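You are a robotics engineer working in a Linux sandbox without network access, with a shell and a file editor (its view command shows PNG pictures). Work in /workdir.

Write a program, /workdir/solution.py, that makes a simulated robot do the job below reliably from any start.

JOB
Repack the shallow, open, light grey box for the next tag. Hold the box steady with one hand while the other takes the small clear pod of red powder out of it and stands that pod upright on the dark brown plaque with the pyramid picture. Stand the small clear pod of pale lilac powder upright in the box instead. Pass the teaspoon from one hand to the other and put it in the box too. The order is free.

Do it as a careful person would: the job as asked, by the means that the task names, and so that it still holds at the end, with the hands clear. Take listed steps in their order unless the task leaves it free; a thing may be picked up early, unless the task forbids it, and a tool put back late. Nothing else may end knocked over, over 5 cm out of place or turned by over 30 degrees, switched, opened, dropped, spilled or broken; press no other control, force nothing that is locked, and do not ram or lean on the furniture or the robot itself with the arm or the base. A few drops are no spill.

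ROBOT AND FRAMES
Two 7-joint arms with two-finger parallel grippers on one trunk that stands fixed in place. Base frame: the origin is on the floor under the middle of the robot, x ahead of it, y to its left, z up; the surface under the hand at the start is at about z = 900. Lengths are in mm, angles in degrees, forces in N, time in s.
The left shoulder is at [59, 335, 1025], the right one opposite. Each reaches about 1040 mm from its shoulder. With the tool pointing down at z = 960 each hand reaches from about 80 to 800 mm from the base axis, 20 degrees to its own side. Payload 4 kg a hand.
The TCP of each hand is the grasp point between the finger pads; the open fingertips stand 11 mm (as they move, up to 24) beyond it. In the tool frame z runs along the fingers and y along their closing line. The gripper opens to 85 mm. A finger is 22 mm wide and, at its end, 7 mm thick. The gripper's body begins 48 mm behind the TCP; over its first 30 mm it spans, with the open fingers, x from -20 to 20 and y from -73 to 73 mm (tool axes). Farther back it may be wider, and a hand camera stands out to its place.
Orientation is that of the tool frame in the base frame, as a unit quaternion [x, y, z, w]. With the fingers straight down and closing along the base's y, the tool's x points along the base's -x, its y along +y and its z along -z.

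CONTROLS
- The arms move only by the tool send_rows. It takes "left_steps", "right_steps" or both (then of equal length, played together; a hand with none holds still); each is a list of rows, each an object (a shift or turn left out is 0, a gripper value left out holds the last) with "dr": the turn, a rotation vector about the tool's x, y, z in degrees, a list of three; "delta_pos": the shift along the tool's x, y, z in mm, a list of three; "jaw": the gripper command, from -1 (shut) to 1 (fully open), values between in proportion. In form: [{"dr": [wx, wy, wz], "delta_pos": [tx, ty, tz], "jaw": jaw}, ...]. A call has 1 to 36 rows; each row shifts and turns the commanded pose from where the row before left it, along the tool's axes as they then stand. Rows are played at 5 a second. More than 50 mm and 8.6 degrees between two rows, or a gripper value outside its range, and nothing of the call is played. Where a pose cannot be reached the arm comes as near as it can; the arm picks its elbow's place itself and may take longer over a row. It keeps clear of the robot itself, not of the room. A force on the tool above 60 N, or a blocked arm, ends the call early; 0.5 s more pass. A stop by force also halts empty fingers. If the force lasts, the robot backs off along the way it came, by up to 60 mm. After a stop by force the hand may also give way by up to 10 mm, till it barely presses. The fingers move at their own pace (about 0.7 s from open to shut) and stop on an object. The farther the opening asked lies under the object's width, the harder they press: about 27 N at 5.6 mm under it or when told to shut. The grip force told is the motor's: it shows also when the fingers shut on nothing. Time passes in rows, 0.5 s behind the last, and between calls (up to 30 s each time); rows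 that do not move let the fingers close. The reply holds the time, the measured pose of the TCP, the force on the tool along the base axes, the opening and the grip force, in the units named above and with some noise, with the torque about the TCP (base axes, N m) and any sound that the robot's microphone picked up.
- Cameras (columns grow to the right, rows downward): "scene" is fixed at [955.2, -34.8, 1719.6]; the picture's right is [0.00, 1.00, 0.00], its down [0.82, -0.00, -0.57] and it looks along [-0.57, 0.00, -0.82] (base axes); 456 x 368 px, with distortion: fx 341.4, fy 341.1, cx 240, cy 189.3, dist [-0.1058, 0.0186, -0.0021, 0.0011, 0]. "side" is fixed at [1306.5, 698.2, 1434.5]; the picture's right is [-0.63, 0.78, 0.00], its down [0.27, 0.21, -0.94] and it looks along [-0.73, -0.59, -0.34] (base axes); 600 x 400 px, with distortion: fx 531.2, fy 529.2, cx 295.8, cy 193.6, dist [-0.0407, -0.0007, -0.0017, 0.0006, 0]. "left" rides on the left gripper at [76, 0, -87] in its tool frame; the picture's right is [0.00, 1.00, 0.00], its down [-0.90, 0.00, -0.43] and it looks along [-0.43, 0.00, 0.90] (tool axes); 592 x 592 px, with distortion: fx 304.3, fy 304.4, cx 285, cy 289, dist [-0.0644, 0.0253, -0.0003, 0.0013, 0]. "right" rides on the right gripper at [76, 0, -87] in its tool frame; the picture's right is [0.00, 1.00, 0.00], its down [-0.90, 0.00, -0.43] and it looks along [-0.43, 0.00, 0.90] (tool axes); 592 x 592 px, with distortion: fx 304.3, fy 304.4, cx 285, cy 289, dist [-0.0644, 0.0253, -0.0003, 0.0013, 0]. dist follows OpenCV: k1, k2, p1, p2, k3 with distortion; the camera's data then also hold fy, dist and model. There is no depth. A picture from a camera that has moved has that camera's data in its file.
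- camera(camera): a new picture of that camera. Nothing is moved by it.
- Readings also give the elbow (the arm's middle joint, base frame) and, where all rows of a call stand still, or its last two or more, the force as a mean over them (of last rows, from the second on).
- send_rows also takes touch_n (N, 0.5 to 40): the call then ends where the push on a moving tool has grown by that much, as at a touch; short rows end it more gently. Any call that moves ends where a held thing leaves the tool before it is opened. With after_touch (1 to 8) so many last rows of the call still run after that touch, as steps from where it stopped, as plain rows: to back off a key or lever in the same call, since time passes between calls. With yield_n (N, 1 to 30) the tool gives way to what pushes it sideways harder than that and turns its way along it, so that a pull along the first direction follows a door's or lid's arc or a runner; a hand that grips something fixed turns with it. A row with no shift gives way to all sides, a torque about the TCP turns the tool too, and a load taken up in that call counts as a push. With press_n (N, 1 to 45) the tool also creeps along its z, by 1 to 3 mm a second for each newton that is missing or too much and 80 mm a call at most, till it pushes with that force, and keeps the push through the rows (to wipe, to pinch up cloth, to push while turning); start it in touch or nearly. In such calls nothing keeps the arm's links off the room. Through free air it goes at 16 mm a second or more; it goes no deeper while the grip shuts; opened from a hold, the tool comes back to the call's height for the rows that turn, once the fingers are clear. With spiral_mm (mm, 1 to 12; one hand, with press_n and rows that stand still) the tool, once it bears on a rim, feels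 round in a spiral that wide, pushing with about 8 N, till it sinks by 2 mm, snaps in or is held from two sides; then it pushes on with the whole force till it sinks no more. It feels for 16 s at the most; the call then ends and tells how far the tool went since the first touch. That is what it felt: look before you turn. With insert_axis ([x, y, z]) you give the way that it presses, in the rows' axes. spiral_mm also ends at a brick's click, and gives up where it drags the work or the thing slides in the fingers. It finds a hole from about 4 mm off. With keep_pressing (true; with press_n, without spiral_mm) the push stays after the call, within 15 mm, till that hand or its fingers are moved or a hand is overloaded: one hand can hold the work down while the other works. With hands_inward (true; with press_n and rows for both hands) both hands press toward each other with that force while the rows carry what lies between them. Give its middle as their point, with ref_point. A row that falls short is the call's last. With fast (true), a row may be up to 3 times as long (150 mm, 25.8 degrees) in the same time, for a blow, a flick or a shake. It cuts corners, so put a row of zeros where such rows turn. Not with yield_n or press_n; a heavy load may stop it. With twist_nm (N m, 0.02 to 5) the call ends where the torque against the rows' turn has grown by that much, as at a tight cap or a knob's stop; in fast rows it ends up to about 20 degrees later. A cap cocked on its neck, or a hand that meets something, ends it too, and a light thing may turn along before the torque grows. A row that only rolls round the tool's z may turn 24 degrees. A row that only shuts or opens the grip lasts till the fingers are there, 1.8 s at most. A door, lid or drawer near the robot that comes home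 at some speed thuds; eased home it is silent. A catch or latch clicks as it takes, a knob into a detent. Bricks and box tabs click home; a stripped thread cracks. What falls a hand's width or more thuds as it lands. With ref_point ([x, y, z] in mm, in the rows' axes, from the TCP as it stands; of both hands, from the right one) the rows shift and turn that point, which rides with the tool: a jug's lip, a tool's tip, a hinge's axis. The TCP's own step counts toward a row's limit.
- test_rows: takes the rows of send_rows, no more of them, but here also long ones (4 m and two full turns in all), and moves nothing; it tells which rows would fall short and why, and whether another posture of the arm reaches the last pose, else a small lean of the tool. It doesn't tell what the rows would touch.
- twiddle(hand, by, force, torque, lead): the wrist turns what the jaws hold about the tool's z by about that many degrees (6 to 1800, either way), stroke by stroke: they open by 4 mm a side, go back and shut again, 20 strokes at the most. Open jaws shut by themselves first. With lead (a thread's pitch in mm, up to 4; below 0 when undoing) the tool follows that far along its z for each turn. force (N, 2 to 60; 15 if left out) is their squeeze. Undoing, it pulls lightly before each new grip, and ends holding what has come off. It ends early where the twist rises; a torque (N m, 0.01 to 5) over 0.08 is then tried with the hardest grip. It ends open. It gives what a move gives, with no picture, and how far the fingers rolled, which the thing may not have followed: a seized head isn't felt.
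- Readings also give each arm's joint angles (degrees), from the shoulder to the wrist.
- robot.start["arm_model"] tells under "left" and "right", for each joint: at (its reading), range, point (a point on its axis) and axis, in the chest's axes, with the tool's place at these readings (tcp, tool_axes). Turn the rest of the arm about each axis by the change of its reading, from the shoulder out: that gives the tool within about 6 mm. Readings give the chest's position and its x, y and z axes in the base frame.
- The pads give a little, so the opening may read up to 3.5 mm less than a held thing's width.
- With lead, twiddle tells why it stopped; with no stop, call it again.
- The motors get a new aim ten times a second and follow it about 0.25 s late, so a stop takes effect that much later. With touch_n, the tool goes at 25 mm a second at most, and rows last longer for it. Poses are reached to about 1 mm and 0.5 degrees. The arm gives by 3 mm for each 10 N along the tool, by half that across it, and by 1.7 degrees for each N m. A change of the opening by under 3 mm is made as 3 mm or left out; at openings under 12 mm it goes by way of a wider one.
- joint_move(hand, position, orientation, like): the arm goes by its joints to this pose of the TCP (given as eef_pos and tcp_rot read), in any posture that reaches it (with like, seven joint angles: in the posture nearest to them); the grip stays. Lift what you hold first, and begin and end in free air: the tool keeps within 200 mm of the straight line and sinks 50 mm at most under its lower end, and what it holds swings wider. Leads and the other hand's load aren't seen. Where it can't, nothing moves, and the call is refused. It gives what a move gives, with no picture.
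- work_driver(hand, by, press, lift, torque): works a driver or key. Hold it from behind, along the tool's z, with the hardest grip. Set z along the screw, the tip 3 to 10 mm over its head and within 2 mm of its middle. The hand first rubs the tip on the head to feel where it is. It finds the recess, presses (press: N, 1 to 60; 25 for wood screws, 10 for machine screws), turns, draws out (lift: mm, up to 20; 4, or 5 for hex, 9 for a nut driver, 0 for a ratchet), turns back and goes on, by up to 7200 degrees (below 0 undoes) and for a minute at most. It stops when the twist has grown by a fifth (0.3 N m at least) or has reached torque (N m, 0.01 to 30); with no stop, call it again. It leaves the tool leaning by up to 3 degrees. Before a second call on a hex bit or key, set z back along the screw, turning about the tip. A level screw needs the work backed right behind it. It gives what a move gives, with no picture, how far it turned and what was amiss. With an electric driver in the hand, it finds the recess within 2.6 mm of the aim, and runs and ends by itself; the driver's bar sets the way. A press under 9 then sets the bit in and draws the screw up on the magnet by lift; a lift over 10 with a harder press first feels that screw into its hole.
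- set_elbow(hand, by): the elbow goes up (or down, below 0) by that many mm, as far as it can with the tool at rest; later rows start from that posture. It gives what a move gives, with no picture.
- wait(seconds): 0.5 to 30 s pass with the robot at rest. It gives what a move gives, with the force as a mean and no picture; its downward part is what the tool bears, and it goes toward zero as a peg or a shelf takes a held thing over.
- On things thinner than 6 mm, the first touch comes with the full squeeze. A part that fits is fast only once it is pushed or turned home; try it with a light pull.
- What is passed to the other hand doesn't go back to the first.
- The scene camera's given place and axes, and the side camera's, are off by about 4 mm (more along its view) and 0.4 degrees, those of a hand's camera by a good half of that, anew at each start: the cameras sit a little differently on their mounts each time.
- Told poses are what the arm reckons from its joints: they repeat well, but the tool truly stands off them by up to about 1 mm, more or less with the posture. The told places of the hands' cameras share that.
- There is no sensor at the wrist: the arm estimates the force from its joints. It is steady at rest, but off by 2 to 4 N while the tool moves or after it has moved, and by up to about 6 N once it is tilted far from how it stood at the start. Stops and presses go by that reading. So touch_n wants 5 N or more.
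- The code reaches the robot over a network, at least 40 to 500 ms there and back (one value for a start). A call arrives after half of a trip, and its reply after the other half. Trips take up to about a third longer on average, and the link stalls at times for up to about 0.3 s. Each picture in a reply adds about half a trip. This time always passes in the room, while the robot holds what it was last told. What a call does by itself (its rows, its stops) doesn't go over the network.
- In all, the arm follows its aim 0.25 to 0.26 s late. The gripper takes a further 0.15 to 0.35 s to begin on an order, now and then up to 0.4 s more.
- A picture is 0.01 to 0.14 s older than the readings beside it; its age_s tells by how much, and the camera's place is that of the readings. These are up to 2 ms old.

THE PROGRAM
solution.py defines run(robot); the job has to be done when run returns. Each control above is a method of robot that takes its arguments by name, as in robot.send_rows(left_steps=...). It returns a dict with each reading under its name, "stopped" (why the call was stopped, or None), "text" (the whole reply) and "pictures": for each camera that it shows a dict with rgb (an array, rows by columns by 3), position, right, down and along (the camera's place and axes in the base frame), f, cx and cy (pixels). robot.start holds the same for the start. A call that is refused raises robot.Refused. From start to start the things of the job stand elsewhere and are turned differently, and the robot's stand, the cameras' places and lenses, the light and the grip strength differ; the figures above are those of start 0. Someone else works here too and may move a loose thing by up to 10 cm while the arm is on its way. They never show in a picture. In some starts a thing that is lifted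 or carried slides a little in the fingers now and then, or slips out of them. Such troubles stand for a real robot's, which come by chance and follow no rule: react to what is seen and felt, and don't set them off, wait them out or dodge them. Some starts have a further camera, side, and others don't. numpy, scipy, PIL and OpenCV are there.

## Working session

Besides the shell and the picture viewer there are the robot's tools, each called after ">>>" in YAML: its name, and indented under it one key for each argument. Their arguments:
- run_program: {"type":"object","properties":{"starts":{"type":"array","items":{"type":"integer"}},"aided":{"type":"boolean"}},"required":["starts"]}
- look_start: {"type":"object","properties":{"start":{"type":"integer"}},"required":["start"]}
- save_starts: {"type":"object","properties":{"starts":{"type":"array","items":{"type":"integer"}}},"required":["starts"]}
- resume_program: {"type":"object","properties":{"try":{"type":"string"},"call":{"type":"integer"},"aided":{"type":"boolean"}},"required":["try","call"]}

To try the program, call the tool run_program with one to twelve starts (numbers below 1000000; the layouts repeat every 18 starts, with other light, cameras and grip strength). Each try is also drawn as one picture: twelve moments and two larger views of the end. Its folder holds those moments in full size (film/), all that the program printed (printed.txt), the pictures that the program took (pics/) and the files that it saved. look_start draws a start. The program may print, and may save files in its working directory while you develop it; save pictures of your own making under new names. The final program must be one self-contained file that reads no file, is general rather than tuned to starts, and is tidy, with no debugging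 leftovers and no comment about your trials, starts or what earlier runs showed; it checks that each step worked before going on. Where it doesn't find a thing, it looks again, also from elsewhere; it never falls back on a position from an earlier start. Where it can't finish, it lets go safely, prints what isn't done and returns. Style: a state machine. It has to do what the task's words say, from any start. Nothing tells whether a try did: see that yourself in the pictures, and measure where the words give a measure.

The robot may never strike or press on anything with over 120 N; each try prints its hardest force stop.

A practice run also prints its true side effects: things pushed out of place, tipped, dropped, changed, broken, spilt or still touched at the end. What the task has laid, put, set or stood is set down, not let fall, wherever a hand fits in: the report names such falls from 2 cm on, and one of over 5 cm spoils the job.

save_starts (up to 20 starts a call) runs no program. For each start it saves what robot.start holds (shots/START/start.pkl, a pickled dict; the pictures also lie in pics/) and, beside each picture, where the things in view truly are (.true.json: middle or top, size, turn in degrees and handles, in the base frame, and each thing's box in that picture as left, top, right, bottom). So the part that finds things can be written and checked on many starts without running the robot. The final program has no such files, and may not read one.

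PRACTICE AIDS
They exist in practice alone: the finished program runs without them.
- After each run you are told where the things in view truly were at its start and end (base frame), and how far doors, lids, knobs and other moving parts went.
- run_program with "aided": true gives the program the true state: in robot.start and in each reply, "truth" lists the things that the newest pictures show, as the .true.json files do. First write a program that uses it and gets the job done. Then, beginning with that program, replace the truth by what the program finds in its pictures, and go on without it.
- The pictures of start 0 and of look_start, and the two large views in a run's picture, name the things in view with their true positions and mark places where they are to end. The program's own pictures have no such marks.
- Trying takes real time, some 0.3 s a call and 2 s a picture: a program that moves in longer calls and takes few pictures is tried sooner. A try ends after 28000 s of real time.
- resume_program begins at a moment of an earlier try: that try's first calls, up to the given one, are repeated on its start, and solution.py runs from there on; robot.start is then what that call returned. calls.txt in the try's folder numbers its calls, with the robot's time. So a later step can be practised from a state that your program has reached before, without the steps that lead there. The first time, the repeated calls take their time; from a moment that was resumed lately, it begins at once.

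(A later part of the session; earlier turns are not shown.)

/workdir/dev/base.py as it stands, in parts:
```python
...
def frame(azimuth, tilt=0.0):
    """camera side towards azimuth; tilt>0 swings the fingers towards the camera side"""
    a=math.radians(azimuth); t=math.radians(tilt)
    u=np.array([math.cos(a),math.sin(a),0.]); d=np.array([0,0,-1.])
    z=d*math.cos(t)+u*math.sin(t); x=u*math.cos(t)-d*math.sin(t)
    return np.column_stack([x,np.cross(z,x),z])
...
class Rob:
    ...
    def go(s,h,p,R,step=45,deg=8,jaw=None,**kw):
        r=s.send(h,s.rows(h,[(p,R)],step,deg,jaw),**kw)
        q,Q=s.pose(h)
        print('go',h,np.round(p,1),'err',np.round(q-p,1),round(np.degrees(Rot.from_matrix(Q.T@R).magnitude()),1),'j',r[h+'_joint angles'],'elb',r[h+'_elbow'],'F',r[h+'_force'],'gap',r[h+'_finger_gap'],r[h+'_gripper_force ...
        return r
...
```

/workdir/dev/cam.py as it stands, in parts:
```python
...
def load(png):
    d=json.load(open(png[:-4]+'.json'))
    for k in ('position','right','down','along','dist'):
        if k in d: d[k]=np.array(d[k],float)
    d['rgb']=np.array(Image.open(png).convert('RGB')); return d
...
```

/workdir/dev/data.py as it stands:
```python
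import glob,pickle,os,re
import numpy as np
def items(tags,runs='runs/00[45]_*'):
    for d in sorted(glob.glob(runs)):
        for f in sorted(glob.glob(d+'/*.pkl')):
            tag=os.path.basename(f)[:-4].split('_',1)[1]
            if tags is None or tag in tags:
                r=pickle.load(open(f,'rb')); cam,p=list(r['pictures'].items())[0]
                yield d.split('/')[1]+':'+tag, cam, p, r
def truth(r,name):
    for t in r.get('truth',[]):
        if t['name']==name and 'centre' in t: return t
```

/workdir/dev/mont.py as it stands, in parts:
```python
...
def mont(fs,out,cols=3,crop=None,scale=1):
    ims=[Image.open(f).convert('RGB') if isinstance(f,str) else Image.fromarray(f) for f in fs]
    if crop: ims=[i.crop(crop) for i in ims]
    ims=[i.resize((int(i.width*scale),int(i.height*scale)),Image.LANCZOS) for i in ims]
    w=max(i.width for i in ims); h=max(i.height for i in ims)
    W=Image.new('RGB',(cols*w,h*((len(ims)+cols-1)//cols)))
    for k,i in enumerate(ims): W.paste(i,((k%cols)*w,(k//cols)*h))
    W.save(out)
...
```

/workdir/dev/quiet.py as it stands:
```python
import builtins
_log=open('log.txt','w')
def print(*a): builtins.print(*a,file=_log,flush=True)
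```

```bash
cd /workdir && mkdir -p old && mv src/vision.py old/ && cat > src/a_head.py <<'E'
"""Repack the grey box: red pod out onto the plaque, lilac pod in, teaspoon passed over and in.

Things are found by fitting their known outlines to the cameras' pictures. A state machine
runs the steps, checks each by sight or by the fingers' opening, and repeats one that failed.
Lengths are in mm and angles in degrees, in the robot's base frame.
"""
import math
from collections import Counter, namedtuple
from enum import Enum, auto

import cv2
import numpy as np
from scipy.spatial.transform import Rotation

TABLE = 900.0
UP = np.array([0.0, 0.0, 1.0])
WIDE_OPEN = 85.0


# ---------------------------------------------------------------- geometry

def heading(degrees):
    return np.array([math.cos(math.radians(degrees)), math.sin(math.radians(degrees)), 0.0])


def bearing(vector):
    return math.degrees(math.atan2(vector[1], vector[0]))


def nearest_angle(angle, to, period=360.0):
    return angle + period * round((to - angle) / period)


def apart(a, b):
    return math.hypot(a[0] - b[0], a[1] - b[1])


def at_height(point, z):
    return np.array([point[0], point[1], z], float)


def turned(yaw):
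    return np.column_stack([heading(yaw), heading(yaw + 90), UP])


def tool_axes(azimuth, tilt):
    """The tool with its camera toward the azimuth and its fingers swung that way by the tilt."""
    side, lean = heading(azimuth), math.radians(tilt)
    x = side * math.cos(lean) + UP * math.sin(lean)
    z = side * math.sin(lean) - UP * math.cos(lean)
    return np.column_stack([x, np.cross(z, x), z])


def fingertip(gap):
    """How far the fingertips stand beyond the TCP at an opening; they swing on an arc."""
    return math.sqrt(57.15 ** 2 - (gap / 2 - 5) ** 2) - 32.1


def block(xs, ys, zs):
    return np.array([(x, y, z) for x in xs for y in ys for z in zs], float)


class Found(namedtuple("Found", "at yaw score", defaults=(0.0, 0.0))):
    """Where a thing stands (the middle of its foot), how it is turned and how well it fitted."""

    def place(self, local):
        return self.at + np.asarray(local, float) @ turned(self.yaw).T

    def local(self, points):
        return (points - self.at) @ turned(self.yaw)

    def beyond(self, points, length, width):
        """How far points lie outside a rectangle round the thing; below 0 inside it."""
        return (np.abs(self.local(points)[..., :2]) - [length / 2, width / 2]).max(-1)


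E
cat > src/b_vision.py <<'E'
# ---------------------------------------------------------------- seeing

class View:
    """A picture with its camera, as colour channels measured against the table's wood."""

    def __init__(self, shot, hands):
        self.shot = shot
        self.eye = np.array(shot["position"], float)
        self.axes = np.array([shot["right"], shot["down"], shot["along"]], np.float32).T
        self.hidden = self._covered_by(hands)
        rgb = cv2.GaussianBlur(np.asarray(shot["rgb"], np.float32), (0, 0), 0.6) + 4
        red, green, blue = np.log(rgb).transpose(2, 0, 1)
        colour = np.array([red - blue, (red + blue) / 2 - green, np.log(rgb.mean(2))])
        warm, purple, light = colour - self._wood(colour)[:, None, None]
        grey = np.clip(-warm / 0.36 - 0.25, 0, 1)
        self.channels = {
            "warm": warm,
            "purple": purple,
            "light": light,
            "grey": grey,
            "pale": grey * np.clip(light / 0.3 + 2.7, 0, 1),
            "dim": np.clip(-light / 0.5 - 0.15, 0, 1),
            "dark": np.clip(-light / 0.6 - 0.5, 0, 1),
            "steel": self._steel(warm, light),
        }
        self.prepared = {}

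    def _covered_by(self, hands):
        """The pixels that the grippers, each given as (position, axes, gap), may cover."""
        mask = np.zeros(self.shot["rgb"].shape[:2], np.uint8)
        for position, axes, gap in hands:
            inner, tip = gap / 2 - 1.5, fingertip(gap) + 3
            finger = [block((-14, 14), (inner, inner + 13), (-20, tip)),
                      block((-17, 17), (inner, inner + 30), (-45, -8)),
                      block((-20, 20), (inner, 78), (-70, -22))]
            body = [block((-40, 40), (-45, 45), (-90, -66)), block((-50, 100), (-50, 50), (-150, -90)),
                    block((-50, 50), (-50, 50), (-330, -150))]
            for corners in finger + [part * [1, -1, 1] for part in finger] + body:
                corners = position + corners @ axes.T
                if ((corners - self.eye) @ self.axes[:, 2]).min() > 5:
                    pixels = np.stack(self.project(corners), 1).round().astype(np.int32)
                    cv2.fillConvexPoly(mask, cv2.convexHull(pixels), 1)
        return mask > 0

    def _wood(self, colour):
        """The colour of the warmest large part of the table."""
        grid = np.mgrid[150:1000:8, -600:600:8, TABLE:TABLE + 1].reshape(3, -1).T[:, None]
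        seen = np.hstack([self._sample(np.where(self.hidden, np.nan, c), grid) for c in colour])
        seen = seen[np.isfinite(seen).all(1) & (seen[:, 2] > 4.0)]
        if len(seen) < 20:
            seen = colour.reshape(3, -1).T
        return np.median(seen[seen[:, 0] >= np.percentile(seen[:, 0], 80) - 0.17], 0)

    def _ground(self, channel):
        """A channel with all narrow things left out."""
        span = 65.0 * self.shot["f"] / max(self.eye[2] - TABLE, 100.0)
        small = np.clip(channel[::3, ::3] * 80 + 160, 0, 255).astype(np.uint8)
        ground = cv2.medianBlur(small, int(span / 6) * 2 + 3).astype(np.float32)
        return cv2.resize((ground - 160) / 80, channel.shape[::-1])

    def _steel(self, warm, light):
        """Steel is colder than wood, warmer than the box's plastic, and it mirrors."""
        ground = self._ground(warm)
        on_wood = np.maximum((ground - warm) / 0.2, np.abs(light - self._ground(light)) / 0.3) - 0.2
        on_plastic = (warm - ground) / 0.08 - 0.4
        stands_out = np.clip(np.where(ground < -0.38, on_plastic, on_wood), 0, 1)
        return stands_out * np.clip(-warm / 0.2 - 0.3, 0, 1)

    def project(self, points):
        shot = self.shot
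        local = (points - self.eye).astype(np.float32) @ self.axes
        depth = np.maximum(local[..., 2], 1e-3)
        x, y = local[..., 0] / depth, local[..., 1] / depth
        k1, k2, p1, p2, k3 = (float(k) for k in shot.get("dist", [0] * 5))
        r = np.minimum(x * x + y * y, 2.0)
        gain = 1 + r * (k1 + r * (k2 + r * k3))
        u = shot["cx"] + shot["f"] * (x * gain + 2 * p1 * x * y + p2 * (r + 2 * x * x))
        v = shot["cy"] + shot.get("fy", shot["f"]) * (y * gain + p1 * (r + 2 * y * y) + 2 * p2 * x * y)
        return np.clip(u, -2000, 3000).astype(np.float32), np.clip(v, -2000, 3000).astype(np.float32)

    def _sample(self, image, points):
        return cv2.remap(image.astype(np.float32, copy=False), *self.project(points), cv2.INTER_LINEAR,
                         borderMode=cv2.BORDER_CONSTANT, borderValue=math.nan)

    def read(self, name, points, blur=0.0):
        """A channel at a 2-D array of points, blurred by so many mm; NaN where they are not seen."""
        if (name, blur) not in self.prepared:
            image = self.channels[name]
            if blur:
                image = cv2.GaussianBlur(image, (0, 0), blur * self.shot["f"] / (self.eye[2] - TABLE + 30))
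            self.prepared[name, blur] = np.where(self.hidden, np.nan, image).astype(np.float32)
        return self._sample(self.prepared[name, blur], points)

    def typical(self, name, points):
        values = self.read(name, points[None])
        return float(np.nanmedian(values)) if np.isfinite(values).any() else math.nan


Probe = namedtuple("Probe", "weight channel inside outside")
PROBE_POINTS = 120


def outline(length, width, corner):
    """Points round a rounded rectangle, evenly spaced, and their outward normals."""
    angle = np.radians(np.arange(361))
    normal = np.column_stack([np.cos(angle + 1e-6), np.sin(angle + 1e-6)])
    ring = np.sign(normal) * [length / 2 - corner, width / 2 - corner] + corner * normal
    way = np.append(0, np.cumsum(np.linalg.norm(np.diff(ring, axis=0), axis=1)))
    marks = (np.arange(PROBE_POINTS) + 0.5) * way[-1] / PROBE_POINTS
    return [np.column_stack([np.interp(marks, way, a[:, 0]), np.interp(marks, way, a[:, 1]), 0 * marks])
            for a in (ring, normal)]


def filling(ring, z):
    """Points spread over the inside of an outline."""
    return ring[0] * np.resize([0.3, 0.7, 1.0], PROBE_POINTS)[:, None] + z * UP


def silhouette(weight, channel, ring, eye, low, high, offsets, taper=0.0):
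    """A probe across the edge that an upright body between two heights shows to the camera."""
    points, normals = ring
    slant = ((eye - points) * normals).sum(1) / max(eye[2] - high, 30.0)
    edge = points + high * UP + normals * np.maximum(slant * (high - low) - taper, 0)[:, None]
    reach = normals * np.resize(offsets, PROBE_POINTS)[:, None]
    return Probe(weight, channel, edge - reach, edge + reach)


class Thing:
    """A model whose probes say where a channel should be high (inside) and low (outside)."""
    step, yaw_step, period, sectors = 8.0, 10.0, 180.0, 4
    likely, sure = 0.4, 0.55

    def __init__(self, name):
        self.name = name

    def probes(self, eye):
        raise NotImplementedError

    def has_its_colour(self, view, found):
        return True

    def match(self, view, places, yaw, blur=0.0, thin=1):
        """How well the thing fits at each place: between its mean and its worst sector."""
        turn = turned(yaw)
        probes = self.probes((view.eye - places.mean(0)) @ turn)
        total = seen = 0.0
        for weight, channel, inside, outside in probes:
            value = view.read(channel, places[:, None] + inside[::thin] @ turn.T, blur)
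            if outside is not None:
                value = value - view.read(channel, places[:, None] + outside[::thin] @ turn.T, blur)
            value = value.reshape(len(places), self.sectors, -1)
            total = total + weight * np.nan_to_num(value).mean(2)
            seen = seen + weight * np.isfinite(value).mean(2)
        seen = seen / sum(probe.weight for probe in probes)
        mean = total.mean(1) / np.maximum(0.1 + 0.9 * seen.mean(1), 0.5)
        worst = np.where(seen > 0.35, total / np.maximum(seen, 0.35), mean[:, None]).min(1)
        return 0.6 * mean + 0.4 * np.minimum(worst, mean)

    def refine(self, view, at, yaw):
        step, turn = self.step / 2, self.yaw_step / 2 * (self.yaw_step < self.period)
        while step > 0.2:
            places = at + np.mgrid[-2:3, -2:3, 0:1].reshape(3, -1).T * step
            fits = [(self.match(view, places, angle), angle) for angle in sorted({yaw - turn, yaw, yaw + turn})]
            scores, yaw = max(fits, key=lambda fit: fit[0].max())
            at, step, turn = places[scores.argmax()], step * 0.6, turn * 0.6
        return Found(at, yaw, float(scores.max()))

    def candidates(self, view, middle, reach, count=6):
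        """The likely fits within reach (x, y) of a place, best first."""
        rx, ry = np.broadcast_to(reach, 2)
        places = np.mgrid[-rx:rx + 0.1:self.step, -ry:ry + 0.1:self.step, 0:1].reshape(3, -1).T + middle
        tiles = np.floor((places[:, :2] - places[0, :2]) / (30 * self.step)) @ [1, 1000]
        yaws = np.arange(0, self.period, self.yaw_step)
        scores = np.zeros((len(yaws), len(places)))
        for tile in np.unique(tiles):
            part = tiles == tile
            scores[:, part] = [self.match(view, places[part], yaw, self.step / 2, 5) for yaw in yaws]
        best, fits = scores.max(0), []
        while len(fits) < count and best.max() > self.likely / 4:
            i = best.argmax()
            fits.append(self.refine(view, places[i], float(yaws[scores[:, i].argmax()])))
            best[np.linalg.norm(places - places[i], axis=1) < 25] = 0
        fits = [fit for fit in fits if fit.score > self.likely and self.has_its_colour(view, fit)]
        return sorted(fits, key=lambda fit: -fit.score)


class Box(Thing):
    """The light grey box; its x runs along its length."""
    LENGTH, WIDTH, HEIGHT, FLOOR = 170.0, 115.0, 22.0, 4.0
    RIM, INSIDE = outline(LENGTH, WIDTH, 12), filling(outline(140, 85, 12), FLOOR)

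    def probes(self, eye):
        return [silhouette(0.8, "pale", self.RIM, eye, 0, self.HEIGHT, [1.5, 4, 8], taper=4),
                Probe(0.2, "pale", self.INSIDE, None)]


class Plaque(Thing):
    """The dark plaque with its raised, lighter picture; its x runs along its length."""
    LENGTH, WIDTH, TOP, PICTURE = 140.0, 123.0, 14.0, (101.0, 73.0)
    RIM = outline(LENGTH, WIDTH, 5)
    FRAME, INSIDE = outline(122, 100, 5)[0] + 7 * UP, outline(78, 56, 10)[0] + TOP * UP

    def probes(self, eye):
        return [silhouette(0.65, "dark", self.RIM, eye, 0, 7, [1.5, 4, 8]),
                Probe(0.35, "dark", self.FRAME, self.INSIDE)]


class Pod(Thing):
    """A clear pod standing upright: a grey ring of lid round a disc of powder."""
    step, yaw_step, period, sectors = 3.0, 360.0, 360.0, 6
    WIDTH, HEIGHT = 43.0, 31.0
    LID, POWDER, CORE = outline(WIDTH, WIDTH, WIDTH / 2), outline(35, 35, 17.5), filling(outline(22, 22, 11), 10)

    def __init__(self, name, warm, purple):
        super().__init__(name)
        self.hues = {"warm": warm, "purple": purple}

    def probes(self, eye):
        return [silhouette(0.5, "dim", self.POWDER, eye, 2, 12, [2, 4, 6]),
                silhouette(0.5, "grey", self.LID, eye, 0, self.HEIGHT, [1, 2, 3], taper=1),
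                Probe(0.3, "dim", self.CORE, None)]

    def has_its_colour(self, view, found):
        powder = found.place(self.CORE)
        return all(low < view.typical(name, powder) < high for name, (low, high) in self.hues.items())


class Spoon(Thing):
    """The teaspoon; its x points from the handle to the bowl."""
    step, yaw_step, period = 4.0, 6.0, 360.0
    HALF_LENGTH = 69.0
    ALONG = [-68, -50, -40, -20, 0, 10, 20]
    RISE = [2, 1.5, 2.5, 6.5, 10.5, 12, 12]
    HALF_WIDTH = [4, 4.2, 4, 3.3, 2.5, 2.2, 2.2]

    def __init__(self, name):
        super().__init__(name)
        reach = np.resize([2.0, 4.0, 7.0], 60)[:, None]
        along = np.append(np.full(9, -68.0), np.linspace(-64, 16, 51))
        side = np.outer(np.resize([1, -1], 60), [0, 1, 0])
        spine = np.column_stack([along, 0 * along, np.interp(along, self.ALONG, self.RISE)])
        half = np.interp(along, self.ALONG, self.HALF_WIDTH)[:, None]
        on_handle, off_handle = spine + side * half * 0.4, spine + side * (half + reach)
        on_handle[:9], off_handle[:9] = spine[:9] + reach[:9] * [1, 0, 0], spine[:9] - reach[:9] * [1, 0, 0]
        normal = np.array([heading(angle) for angle in np.linspace(-150, 150, 60)])
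        rim = [46, 0, 8.5] + normal * [23, 14, 0] - 3 * normal[:, :1] * UP
        self.probe = Probe(1.0, "steel", np.vstack([on_handle, rim - normal * reach]),
                           np.vstack([off_handle, rim + normal * reach]))

    def probes(self, eye):
        return [self.probe]


BOX, PLAQUE, SPOON = Box("box"), Plaque("plaque"), Spoon("teaspoon")
RED_POD = Pod("red pod", warm=(-0.48, 0.05), purple=(0.09, 0.3))
LILAC_POD = Pod("lilac pod", warm=(-0.6, -0.35), purple=(0.045, 0.09))


E
cat > dev/ev.py <<'E'
import sys,time; sys.path[:0]=['dev']
from data import *
exec(open('src/a_head.py').read()+open('src/b_vision.py').read())
def view(cam,p,r):
    return View(p,[(np.array(r[h+'_eef_pos']),Rotation.from_quat(r[h+'_tcp_rot']).as_matrix(),r[h+'_finger_gap']) for h in('left','right')])
K={'box':(BOX,'powder tray',0),'plaque':(PLAQUE,'rust plaque',90),'red':(RED_POD,'red powder jar',0),'lilac':(LILAC_POD,'lilac powder jar',0),'spoon':(SPOON,'teaspoon',0)}
Thing.likely=0.2
def ev(kind,tags,reach=110,runs='runs/00[45]_*',verbose=False,cams=None):
    thing,name,dy=K[kind]
    for tag in tags:
        E=[];t0=time.time();miss=[]
        for n,cam,p,r in items([tag],runs):
            if cams and cam not in cams: continue
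            t=truth(r,name)
            if not t: continue
            v=view(cam,p,r); at=np.array(t['centre'][:2]+[t['foot_top_z'][0]],float)
            if kind=='spoon': at[2]=t['centre'][2]-7
            F=thing.candidates(v,at+[1.3,2.1,0],reach)
            good=[f for f in F if apart(f.at,at)<15]; bad=[f for f in F if apart(f.at,at)>=15]
            if not good: miss.append((n[9:11],round(F[0].score,2) if F else 0)); continue
            f=good[0]; e=f.at-at; ey=nearest_angle(f.yaw-t['yaw']-dy,0,thing.period) if not isinstance(thing,Pod) else 0
            E.append([e[0],e[1],ey,f.score,bad[0].score if bad else 0])
            if verbose: print('  ',n,np.round(E[-1],2),(bad[0].at-at).round() if bad else '')
        E=np.array(E)
        if len(E): print(f'{kind:6s} {tag:8s}{cams or ""} n={len(E)} mean',E[:,:3].mean(0).round(1),'sd',E[:,:3].std(0).round(1),'max',np.abs(E[:,:3]).max(0).round(1),f'score {E[:,3].min():.2f}..{E[:,3].max():.2f} rival {E[:,4].max():.2f}  {(time.time()-t0)/len(E):.1f}s', 'MISS %s'%miss if miss else '')
        else: print(kind,tag,cams,'none',miss)
if __name__=='__main__':
    a=sys.argv[1]
    if 'b' in a:
        for c in ('right','scene'): ev('box',['survey'],300,cams=[c])
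        ev('box',['tray','prehold','hold','red','redat','lilover','lildone','spin','end'])
    if 'q' in a:
        for c in ('left','scene'): ev('plaque',['survey'],300,cams=[c])
        ev('plaque',['plaque','redover','reddone'])
    if 'p' in a:
        for c in ('right','scene'): ev('red',['survey'],cams=[c])
        ev('red',['tray','red','redat','redup','redover','reddone']); ev('lilac',['survey'],300,cams=['scene']); ev('lilac',['lilfar'],300); ev('lilac',['lil','lilat','lilup','lilover','lildone','end'],200)
    if 's' in a:
        for c in ('right','scene'): ev('spoon',['survey'],200,cams=[c])
        ev('spoon',['sp','spover','spat','spup','sppass','passed','end'])
E
(python3 dev/ev.py bq > /tmp/bq.txt 2>&1 &) ; python3 dev/ev.py p; sleep 20; cat /tmp/bq.txt
```

```text
red    survey  ['right'] n=14 mean [3.4 4.  0. ] sd [3.7 4.8 0. ] max [ 8.7 10.1  0. ] score 0.36..0.68 rival 0.00  0.1s 
red    survey  ['scene'] n=10 mean [-0.   1.2  0. ] sd [6.4 5.2 0. ] max [11.5  8.3  0. ] score 0.24..0.39 rival 0.00  0.1s MISS [('18', 0.31), ('19', 0.25), ('21', 0), ('30', 0)]
red    tray     n=14 mean [0.8 0.3 0. ] sd [1.6 1.5 0. ] max [4.1 3.1 0. ] score 0.74..0.76 rival 0.00  0.1s 
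red    red      n=14 mean [0.5 0.4 0. ] sd [1.9 1.9 0. ] max [3.7 3.1 0. ] score 0.70..0.75 rival 0.00  0.1s 
red    redat    n=14 mean [0.5 1.6 0. ] sd [1.8 2.3 0. ] max [3.5 4.9 0. ] score 0.61..0.69 rival 0.00  0.1s 
red    redup    n=14 mean [0.6 2.2 0. ] sd [2.2 2.6 0. ] max [4.2 5.1 0. ] score 0.60..0.68 rival 0.00  0.1s 
red    redover  n=14 mean [ 0.4 -0.2  0. ] sd [1.8 1.6 0. ] max [4.1 3.6 0. ] score 0.83..0.93 rival 0.00  0.1s 
red    reddone  n=14 mean [ 0.7 -1.   0. ] sd [1.8 1.5 0. ] max [3.2 4.7 0. ] score 1.01..1.09 rival 0.00  0.1s 
lilac  survey  ['scene'] n=6 mean [-4.9 -4.2  0. ] sd [6.3 3.4 0. ] max [13.5  7.8  0. ] score 0.42..0.59 rival 0.45  0.5s MISS [('20', 0.47), ('21', 0.42), ('22', 0.45), ('25', 0.42), ('26', 0.45), ('28', 0.43), ('29', 0.44), ('32', 0.42)]
lilac  lilfar   n=10 mean [ 1.7 -0.1  0. ] sd [6.7 4.3 0. ] max [10.9  7.2  0. ] score 0.40..0.54 rival 0.52  0.3s MISS [('22', 0.43), ('23', 0.43), ('26', 0.49), ('30', 0.43)]
lilac  lil      n=14 mean [0.1 0.2 0. ] sd [1.7 1.6 0. ] max [2.9 2.9 0. ] score 0.97..1.09 rival 0.57  0.1s 
lilac  lilat    n=14 mean [-0.1  0.4  0. ] sd [1.8 1.5 0. ] max [3.  2.9 0. ] score 0.97..1.09 rival 0.65  0.1s 
lilac  lilup    n=6 mean [0.5 0.2 0. ] sd [2.1 1.8 0. ] max [3.4 3.1 0. ] score 0.94..1.01 rival 0.52  0.3s MISS [('19', 0.5), ('20', 0.51), ('21', 0.5), ('22', 0.5), ('23', 0.51), ('27', 0.51), ('29', 0.51), ('32', 0.5)]
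lilac  lilover  n=14 mean [ 1.7 -0.1  0. ] sd [1.9 2.1 0. ] max [4.7 4.9 0. ] score 0.69..0.78 rival 0.36  0.1s 
lilac  lildone  n=14 mean [ 0.7 -0.2  0. ] sd [1.7 1.8 0. ] max [3.2 3.9 0. ] score 0.65..0.72 rival 0.47  0.1s 
lilac  end      n=14 mean [ 1.4 -0.2  0. ] sd [2.4 2.2 0. ] max [6.6 4.4 0. ] score 0.54..0.60 rival 0.31  0.1s 
box    survey  ['right'] n=14 mean [-0.2 -1.9 -0.1] sd [2.1 1.4 0.3] max [3.2 4.4 0.6] score 0.88..0.97 rival 0.53  0.3s 
box    survey  ['scene'] n=14 mean [-4.2 -1.7 -0. ] sd [5.6 3.6 0.5] max [13.6  6.1  1.4] score 0.66..0.81 rival 0.59  0.3s 
box    tray     n=14 mean [ 0.4 -0.6  0.1] sd [1.4 1.4 0.3] max [3.3 3.  0.8] score 0.85..0.97 rival 0.51  0.1s 
box    prehold  n=14 mean [-0.1 -0.5  0.2] sd [1.4 1.6 0.3] max [2.5 3.9 1.1] score 0.84..0.91 rival 0.70  0.1s 
box    hold     n=14 mean [-0.3  0.1 -0.1] sd [1.1 1.3 0.6] max [1.8 3.2 1.1] score 0.68..0.75 rival 0.61  0.1s 
box    red      n=14 mean [ 0.8 -0.8 -0.2] sd [2.  1.4 0.5] max [3.6 3.3 0.8] score 0.86..0.90 rival 0.48  0.1s 
box    redat    n=14 mean [ 0.2 -0.9 -0.3] sd [1.9 2.4 0.6] max [3.3 4.8 1.2] score 0.79..0.88 rival 0.65  0.1s 
box    lilover  n=14 mean [ 0.1  0.  -0.3] sd [2.1 2.1 0.5] max [3.9 4.1 1.1] score 0.57..0.76 rival 0.57  0.1s 
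box    lildone  n=14 mean [ 0.9 -3.7 -0.5] sd [2.3 3.6 1. ] max [ 5.4 10.6  2.6] score 0.60..0.79 rival 0.71  0.1s 
box    spin     n=14 mean [-1.4 -4.  -0.6] sd [1.6 2.5 0.5] max [3.  7.9 1.5] score 0.72..0.85 rival 0.67  0.1s 
box    end      n=14 mean [-0.2  0.2  0. ] sd [2.1 1.6 0.3] max [4.2 2.8 0.6] score 0.90..0.97 rival 0.52  0.1s 
plaque survey  ['left'] n=14 mean [-0.9  1.5 -0.1] sd [2.2 2.2 0.4] max [4.3 5.2 0.8] score 0.62..0.93 rival 0.36  0.4s 
plaque survey  ['scene'] n=14 mean [-2.2 -0.8  0.2] sd [4.7 3.2 0.8] max [9.7 7.9 1.5] score 0.73..0.87 rival 0.25  0.4s 
plaque plaque   n=14 mean [-0.3  0.6  0.1] sd [2.  1.8 0.4] max [4.3 3.3 0.6] score 0.86..0.95 rival 0.30  0.1s 
plaque redover  n=14 mean [ 0.7 -0.6  0.2] sd [2.2 1.4 0.8] max [4.4 4.2 2.3] score 0.77..0.90 rival 0.41  0.1s 
plaque reddone  n=14 mean [ 0.6 -1.   0.1] sd [1.8 1.5 0.4] max [3.2 4.8 0.8] score 0.85..0.92 rival 0.43  0.1s 
```

```bash
cd /workdir && python3 dev/ev.py s; cat /tmp/bq.txt | tail -5
```

```text
spoon  survey  ['right'] n=14 mean [ 0.  -0.5  0.2] sd [2.6 1.8 0.5] max [5.9 3.1 0.8] score 0.90..0.97 rival 0.69  1.1s 
spoon  survey  ['scene'] n=11 mean [-3.1 -1.7  0.1] sd [6.1 4.7 1.1] max [12.2  9.4  1.8] score 0.30..0.90 rival 0.59  1.4s MISS [('22', 0.42), ('29', 0.42), ('32', 0.4)]
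spoon  sp       n=14 mean [ 0.5 -0.6  0.2] sd [1.9 1.5 0.5] max [3.9 4.8 1. ] score 0.96..1.00 rival 0.63  0.4s 
spoon  spover   n=13 mean [ 0.4 -0.6  0.3] sd [1.8 2.1 0.5] max [3.5 5.8 1. ] score 0.82..1.00 rival 0.65  0.4s MISS [('18', 0.62)]
spoon  spat     n=14 mean [ 1.1 -0.4 10.3] sd [9.3 8.4 9.4] max [12.6 14.4 16.5] score 0.48..0.82 rival 0.82  0.4s 
spoon  spup     n=14 mean [ 0.1 -0.2 -1.5] sd [2.9 2.1 2.3] max [6.8 4.  5.1] score 0.85..0.91 rival 0.73  0.4s 
spoon  sppass   n=13 mean [-2.2 -0.7  2. ] sd [2.9 1.7 3.3] max [7.8 4.2 7.9] score 0.83..0.90 rival 0.74  0.4s MISS [('26', 0)]
spoon  passed   n=13 mean [ 0.7 -1.3 -1.1] sd [1.7 1.8 0.6] max [4.  4.7 1.8] score 0.85..0.94 rival 0.50  0.4s MISS [('26', 0.26)]
spoon  end      n=14 mean [0.6 0.5 0.3] sd [2.2 1.7 0.9] max [5.4 3.  2.4] score 0.70..0.87 rival 0.50  0.4s 
plaque survey  ['left'] n=14 mean [-0.9  1.5 -0.1] sd [2.2 2.2 0.4] max [4.3 5.2 0.8] score 0.62..0.93 rival 0.36  0.4s 
plaque survey  ['scene'] n=14 mean [-2.2 -0.8  0.2] sd [4.7 3.2 0.8] max [9.7 7.9 1.5] score 0.73..0.87 rival 0.25  0.4s 
plaque plaque   n=14 mean [-0.3  0.6  0.1] sd [2.  1.8 0.4] max [4.3 3.3 0.6] score 0.86..0.95 rival 0.30  0.1s 
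plaque redover  n=14 mean [ 0.7 -0.6  0.2] sd [2.2 1.4 0.8] max [4.4 4.2 2.3] score 0.77..0.90 rival 0.41  0.1s 
plaque reddone  n=14 mean [ 0.6 -1.   0.1] sd [1.8 1.5 0.4] max [3.2 4.8 0.8] score 0.85..0.92 rival 0.43  0.1s 
```

```bash
cd /workdir && cat > dev/podv.py <<'E'
import sys; sys.path[:0]=['dev']
from ev import *; from mont import mont
def g(a,lo,hi): return np.dstack([np.clip((a-lo)/(hi-lo)*255,0,255).astype(np.uint8)]*3)
L=[]
for tag,cam,h in (('survey','scene',24),('lilfar','left',48)):
  rows=[[],[],[]]
  for i,(n,c,p,r) in enumerate([x for x in items([tag]) if x[1]==cam]):
    v=view(c,p,r); t=truth(r,'lilac powder jar'); at=np.array(t['centre'][:2]+[900.])
    f=LILAC_POD.refine(v,at,0.); pw=f.place(Pod.CORE)
    print(n,round(f.score,2),(f.at-at).round(),[round(v.typical(k,pw),3) for k in ('warm','purple','light')])
    if i%2: continue
    u,w=v.project(at[None]+[0,0,15]); u,w=int(u[0]),int(w[0])
    s=(slice(w-h,w+h),slice(u-h,u+h))
    for row,im in zip(rows,[p['rgb'][s], g(v.channels['grey'][s],0,1), g(v.channels['dim'][s],0,1)]): row.append(cv2.resize(im,(220,220),interpolation=cv2.INTER_CUBIC))
  L+=sum(rows,[])
mont(L,'pics/podv.png',7)
E
python3 dev/podv.py
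```

```text
004_start18:survey 0.43 [-3. -4.  0.] [-0.463, 0.07, -0.541]
004_start19:survey 0.39 [-5. -5.  0.] [-0.453, 0.068, -0.41]
004_start20:survey 0.34 [2. 0. 0.] [-0.449, 0.064, -0.273]
004_start21:survey 0.34 [-2.  3.  0.] [-0.453, 0.054, -0.273]
004_start22:survey 0.39 [-3. -2.  0.] [-0.429, 0.067, -0.412]
004_start23:survey 0.38 [ 4. -4.  0.] [-0.453, 0.065, -0.444]
005_start25:survey 0.36 [-1. -2.  0.] [-0.457, 0.067, -0.318]
005_start26:survey 0.3 [-5. -1.  0.] [-0.479, 0.063, -0.192]
005_start27:survey 0.4 [2. 4. 0.] [-0.461, 0.058, -0.341]
005_start28:survey 0.18 [-1. -7.  0.] [-0.421, 0.066, -0.25]
005_start29:survey 0.26 [-4.  0.  0.] [-0.425, 0.063, -0.301]
005_start30:survey 0.44 [ 1. -1.  0.] [-0.462, 0.069, -0.485]
005_start31:survey 0.59 [-6. -2.  0.] [-0.434, 0.071, -0.604]
005_start32:survey 0.35 [-7.  2.  0.] [-0.453, 0.067, -0.278]
004_start18:lilfar 0.48 [-1.  4.  0.] [-0.455, 0.066, -0.531]
004_start19:lilfar 0.52 [-5.  4.  0.] [-0.411, 0.05, -0.477]
004_start20:lilfar 0.5 [-2.  4.  0.] [-0.423, 0.054, -0.445]
004_start21:lilfar 0.51 [-4.  5.  0.] [-0.418, 0.05, -0.504]
004_start22:lilfar 0.42 [-4.  1.  0.] [-0.445, 0.062, -0.439]
004_start23:lilfar 0.47 [-2.  1.  0.] [-0.414, 0.052, -0.459]
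005_start25:lilfar 0.42 [-2.  4.  0.] [-0.466, 0.063, -0.451]
005_start26:lilfar 0.41 [ 5. -3.  0.] [-0.446, 0.054, -0.425]
005_start27:lilfar 0.53 [-1.  3.  0.] [-0.404, 0.055, -0.444]
005_start28:lilfar 0.48 [-3.  5.  0.] [-0.443, 0.061, -0.512]
005_start29:lilfar 0.53 [-5.  4.  0.] [-0.404, 0.052, -0.525]
005_start30:lilfar 0.41 [-7. -1.  0.] [-0.429, 0.05, -0.406]
005_start31:lilfar 0.39 [2. 0. 0.] [-0.468, 0.064, -0.548]
005_start32:lilfar 0.51 [-6.  1.  0.] [-0.433, 0.057, -0.432]
```

View /workdir/pics/podv.png

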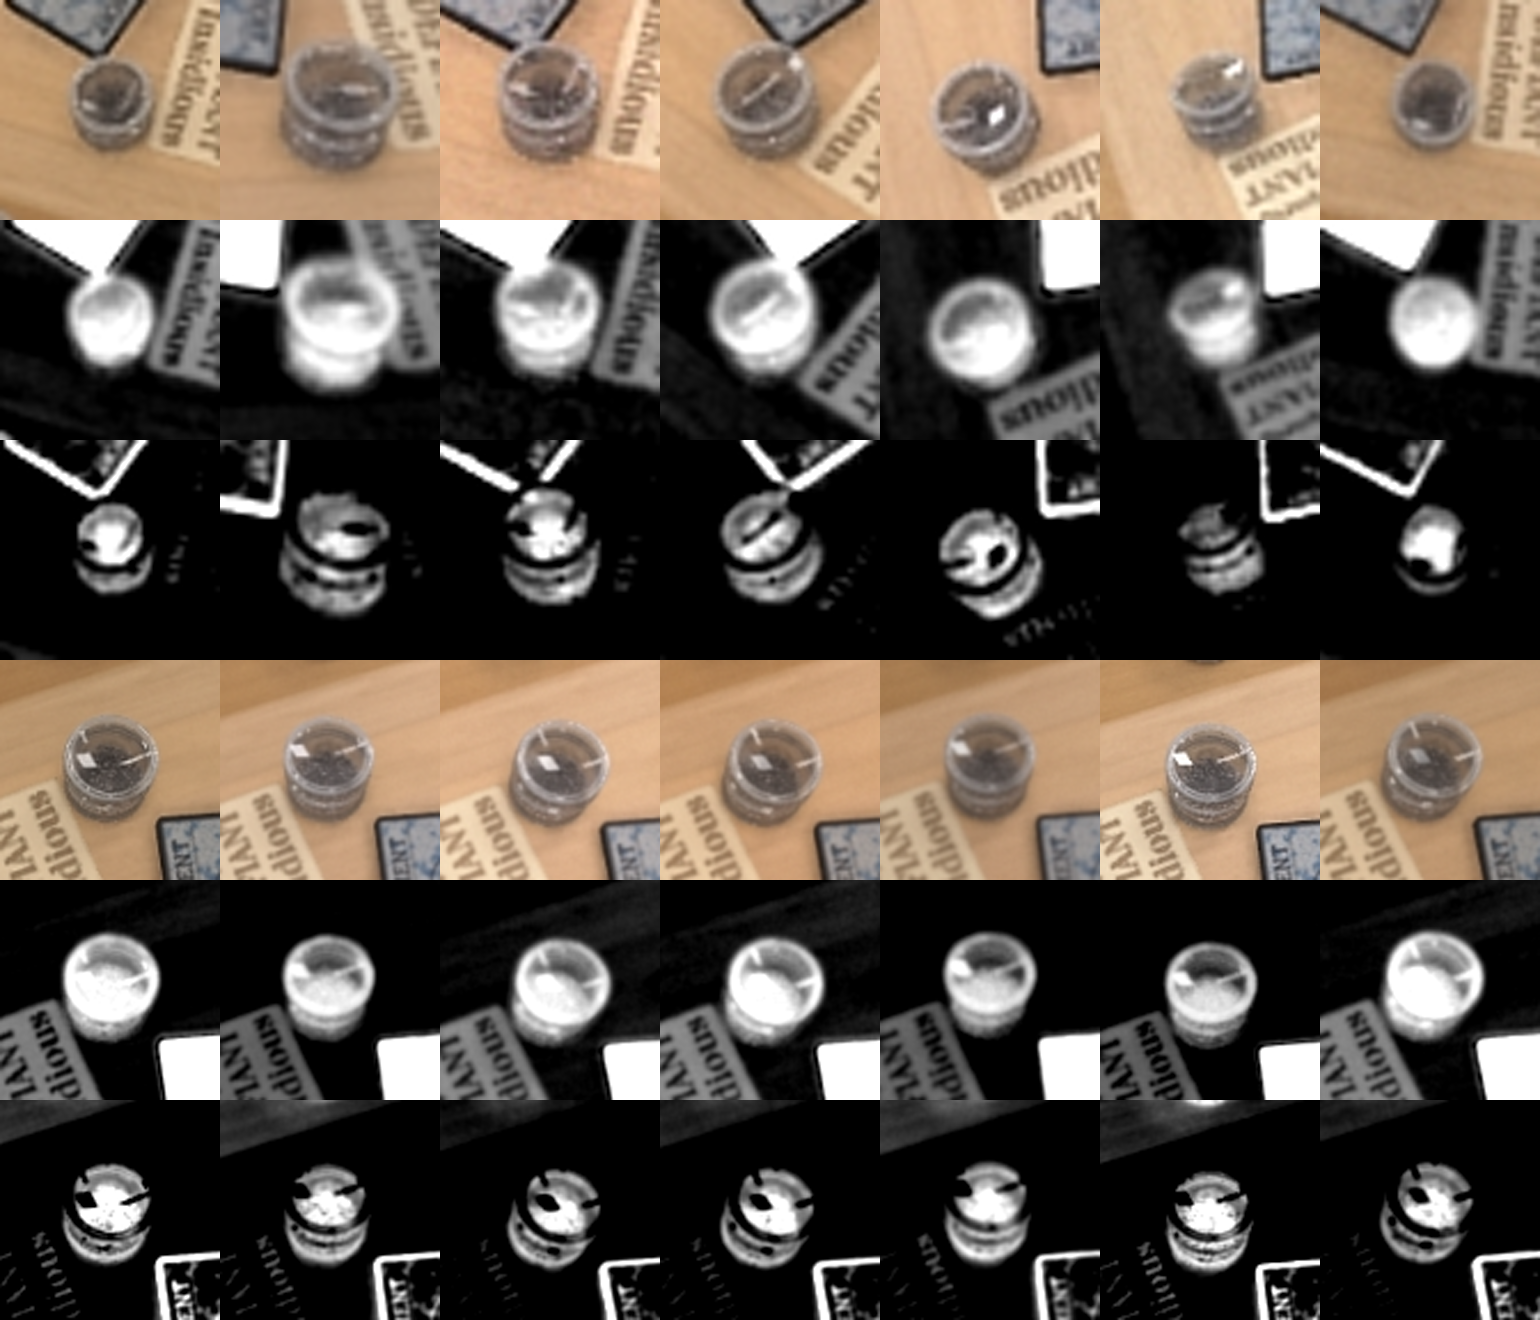

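```bash
cd /workdir && python3 - <<'E'
import sys; sys.path[:0]=['dev']
from data import *
for n,c,p,r in items(['lilfar'],'runs/004_start18'):
    for t in r['truth']:
        if 'centre' in t: print(t['name'],t['centre'],t.get('size'),t.get('foot_top_z'))
E
cat > dev/e4.py <<'E'
def run(robot):
    b=Rob(robot)
    q=Rot.from_matrix(frame(0,25)).as_quat().tolist()
    tray=np.array(truth(robot.start,'powder tray')['centre'])
    b.last=robot.joint_move(hand='left',position=[330,230,1170],orientation=q,like=[15,-10,0,105,0,60,0])
    b.last=robot.joint_move(hand='right',position=[330,-230,1170],orientation=q,like=[-15,-10,0,105,0,60,0])
    b.shot('scene','survey')
    b.go('left',[740,110,1150],frame(-15,35)); b.shot('left','far')
    b.shot('scene','far')
    for nm,d in (('lilac',(365,152)),('green',(461,116)),('stack',(506,185)),('dark',(533,141))):
        t=42 if tray[0]+d[0]<900 else 50
        b.go('left',[min(tray[0]+d[0]-7,965),tray[1]+d[1],1010],frame(-15,t)); b.shot('left','top'+nm)
E
cat dev/quiet.py dev/base.py dev/e4.py > solution.py; python3 - <<'E'
import json
for s in range(18):
    T=json.load(open(f'/workdir/shots/{s}/pics/000_scene.true.json')); T=T if isinstance(T,list) else T['things']
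    g=lambda n:[t for t in T if t['name']==n and 'centre' in t][0]
    print(s,'tray',g('powder tray')['centre'][:2],'plaque',g('rust plaque')['centre'][:2],g('rust plaque')['yaw'],'spoon',g('teaspoon')['centre'][:2],g('teaspoon')['yaw'])
E
```

```text
powder tray [400.0, -110.0, 911.0] [170.0, 115.0, 22.0] [900.0, 922.0]
red powder jar [446.0, 124.0, 928.0] [41.0, 41.0, 28.0] [914.0, 942.0]
rust plaque [446.0, 126.0, 907.0] [123.0, 140.0, 13.0] [900.0, 915.0]
lilac powder jar [765.0, 42.0, 914.0] [41.0, 41.0, 28.0] [900.0, 928.0]
teaspoon [528.0, -95.0, 907.0] [140.0, 29.0, 14.0] [900.0, 914.0]
word stencil [684.0, 146.0, 901.0] None None
gear stencil [588.0, 118.0, 901.0] None None
lilac powder lid [765.0, 42.0, 925.0] [43.0, 43.0, 12.0] [919.0, 931.0]
blue art tile [688.0, 7.0, 902.0] [64.0, 89.0, 4.0] [900.0, 904.0]
wave stencil [619.0, 4.0, 900.0] None None
heat tool switch [600.0, -425.0, 961.0] None None
heat tool [565.0, -425.0, 928.0] [52.0, 244.0, 57.0] [900.0, 956.0]
red powder lid [446.0, 124.0, 939.0] [43.0, 43.0, 12.0] [933.0, 945.0]
green powder lid [861.0, 6.0, 925.0] [43.0, 43.0, 12.0] [919.0, 931.0]
tan powder lid [907.0, 74.0, 956.0] [43.0, 43.0, 12.0] [950.0, 962.0]
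0 tray [400.0, -110.0] plaque [446.0, 126.0] -11.0 spoon [528.0, -95.0] 85.0
1 tray [450.0, -110.0] plaque [479.0, 121.0] -102.0 spoon [539.0, -299.0] -68.0
2 tray [450.0, -110.0] plaque [498.0, 128.0] 146.0 spoon [547.0, -316.0] -25.0
3 tray [450.0, -110.0] plaque [447.0, 284.0] 138.0 spoon [456.0, -417.0] 92.0
4 tray [400.0, -160.0] plaque [405.0, 159.0] 35.0 spoon [355.0, -388.0] -31.0
5 tray [450.0, -60.0] plaque [454.0, 330.0] 62.0 spoon [651.0, -259.0] -128.0
6 tray [500.0, -110.0] plaque [515.0, 218.0] 168.0 spoon [533.0, -292.0] -20.0
7 tray [400.0, -160.0] plaque [417.0, 182.0] 86.0 spoon [349.0, -337.0] 53.0
8 tray [500.0, -110.0] plaque [509.0, 192.0] 97.0 spoon [567.0, -278.0] 29.0
9 tray [450.0, -110.0] plaque [525.0, 94.0] -91.0 spoon [367.0, -370.0] 143.0
10 tray [400.0, -110.0] plaque [403.0, 189.0] -71.0 spoon [533.0, -289.0] -110.0
11 tray [450.0, -110.0] plaque [456.0, 305.0] 18.0 spoon [497.0, -289.0] -36.0
12 tray [500.0, -110.0] plaque [510.0, 120.0] -105.0 spoon [657.0, -306.0] 93.0
13 tray [400.0, -160.0] plaque [442.0, 76.0] -19.0 spoon [392.0, -404.0] 88.0
14 tray [450.0, -110.0] plaque [468.0, 114.0] -93.0 spoon [504.0, -288.0] -7.0
15 tray [500.0, -60.0] plaque [517.0, 248.0] -172.0 spoon [431.0, -286.0] -150.0
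16 tray [450.0, -110.0] plaque [492.0, 133.0] -47.0 spoon [448.0, -433.0] 97.0
17 tray [450.0, -110.0] plaque [457.0, 298.0] -33.0 spoon [411.0, -289.0] -68.0
```

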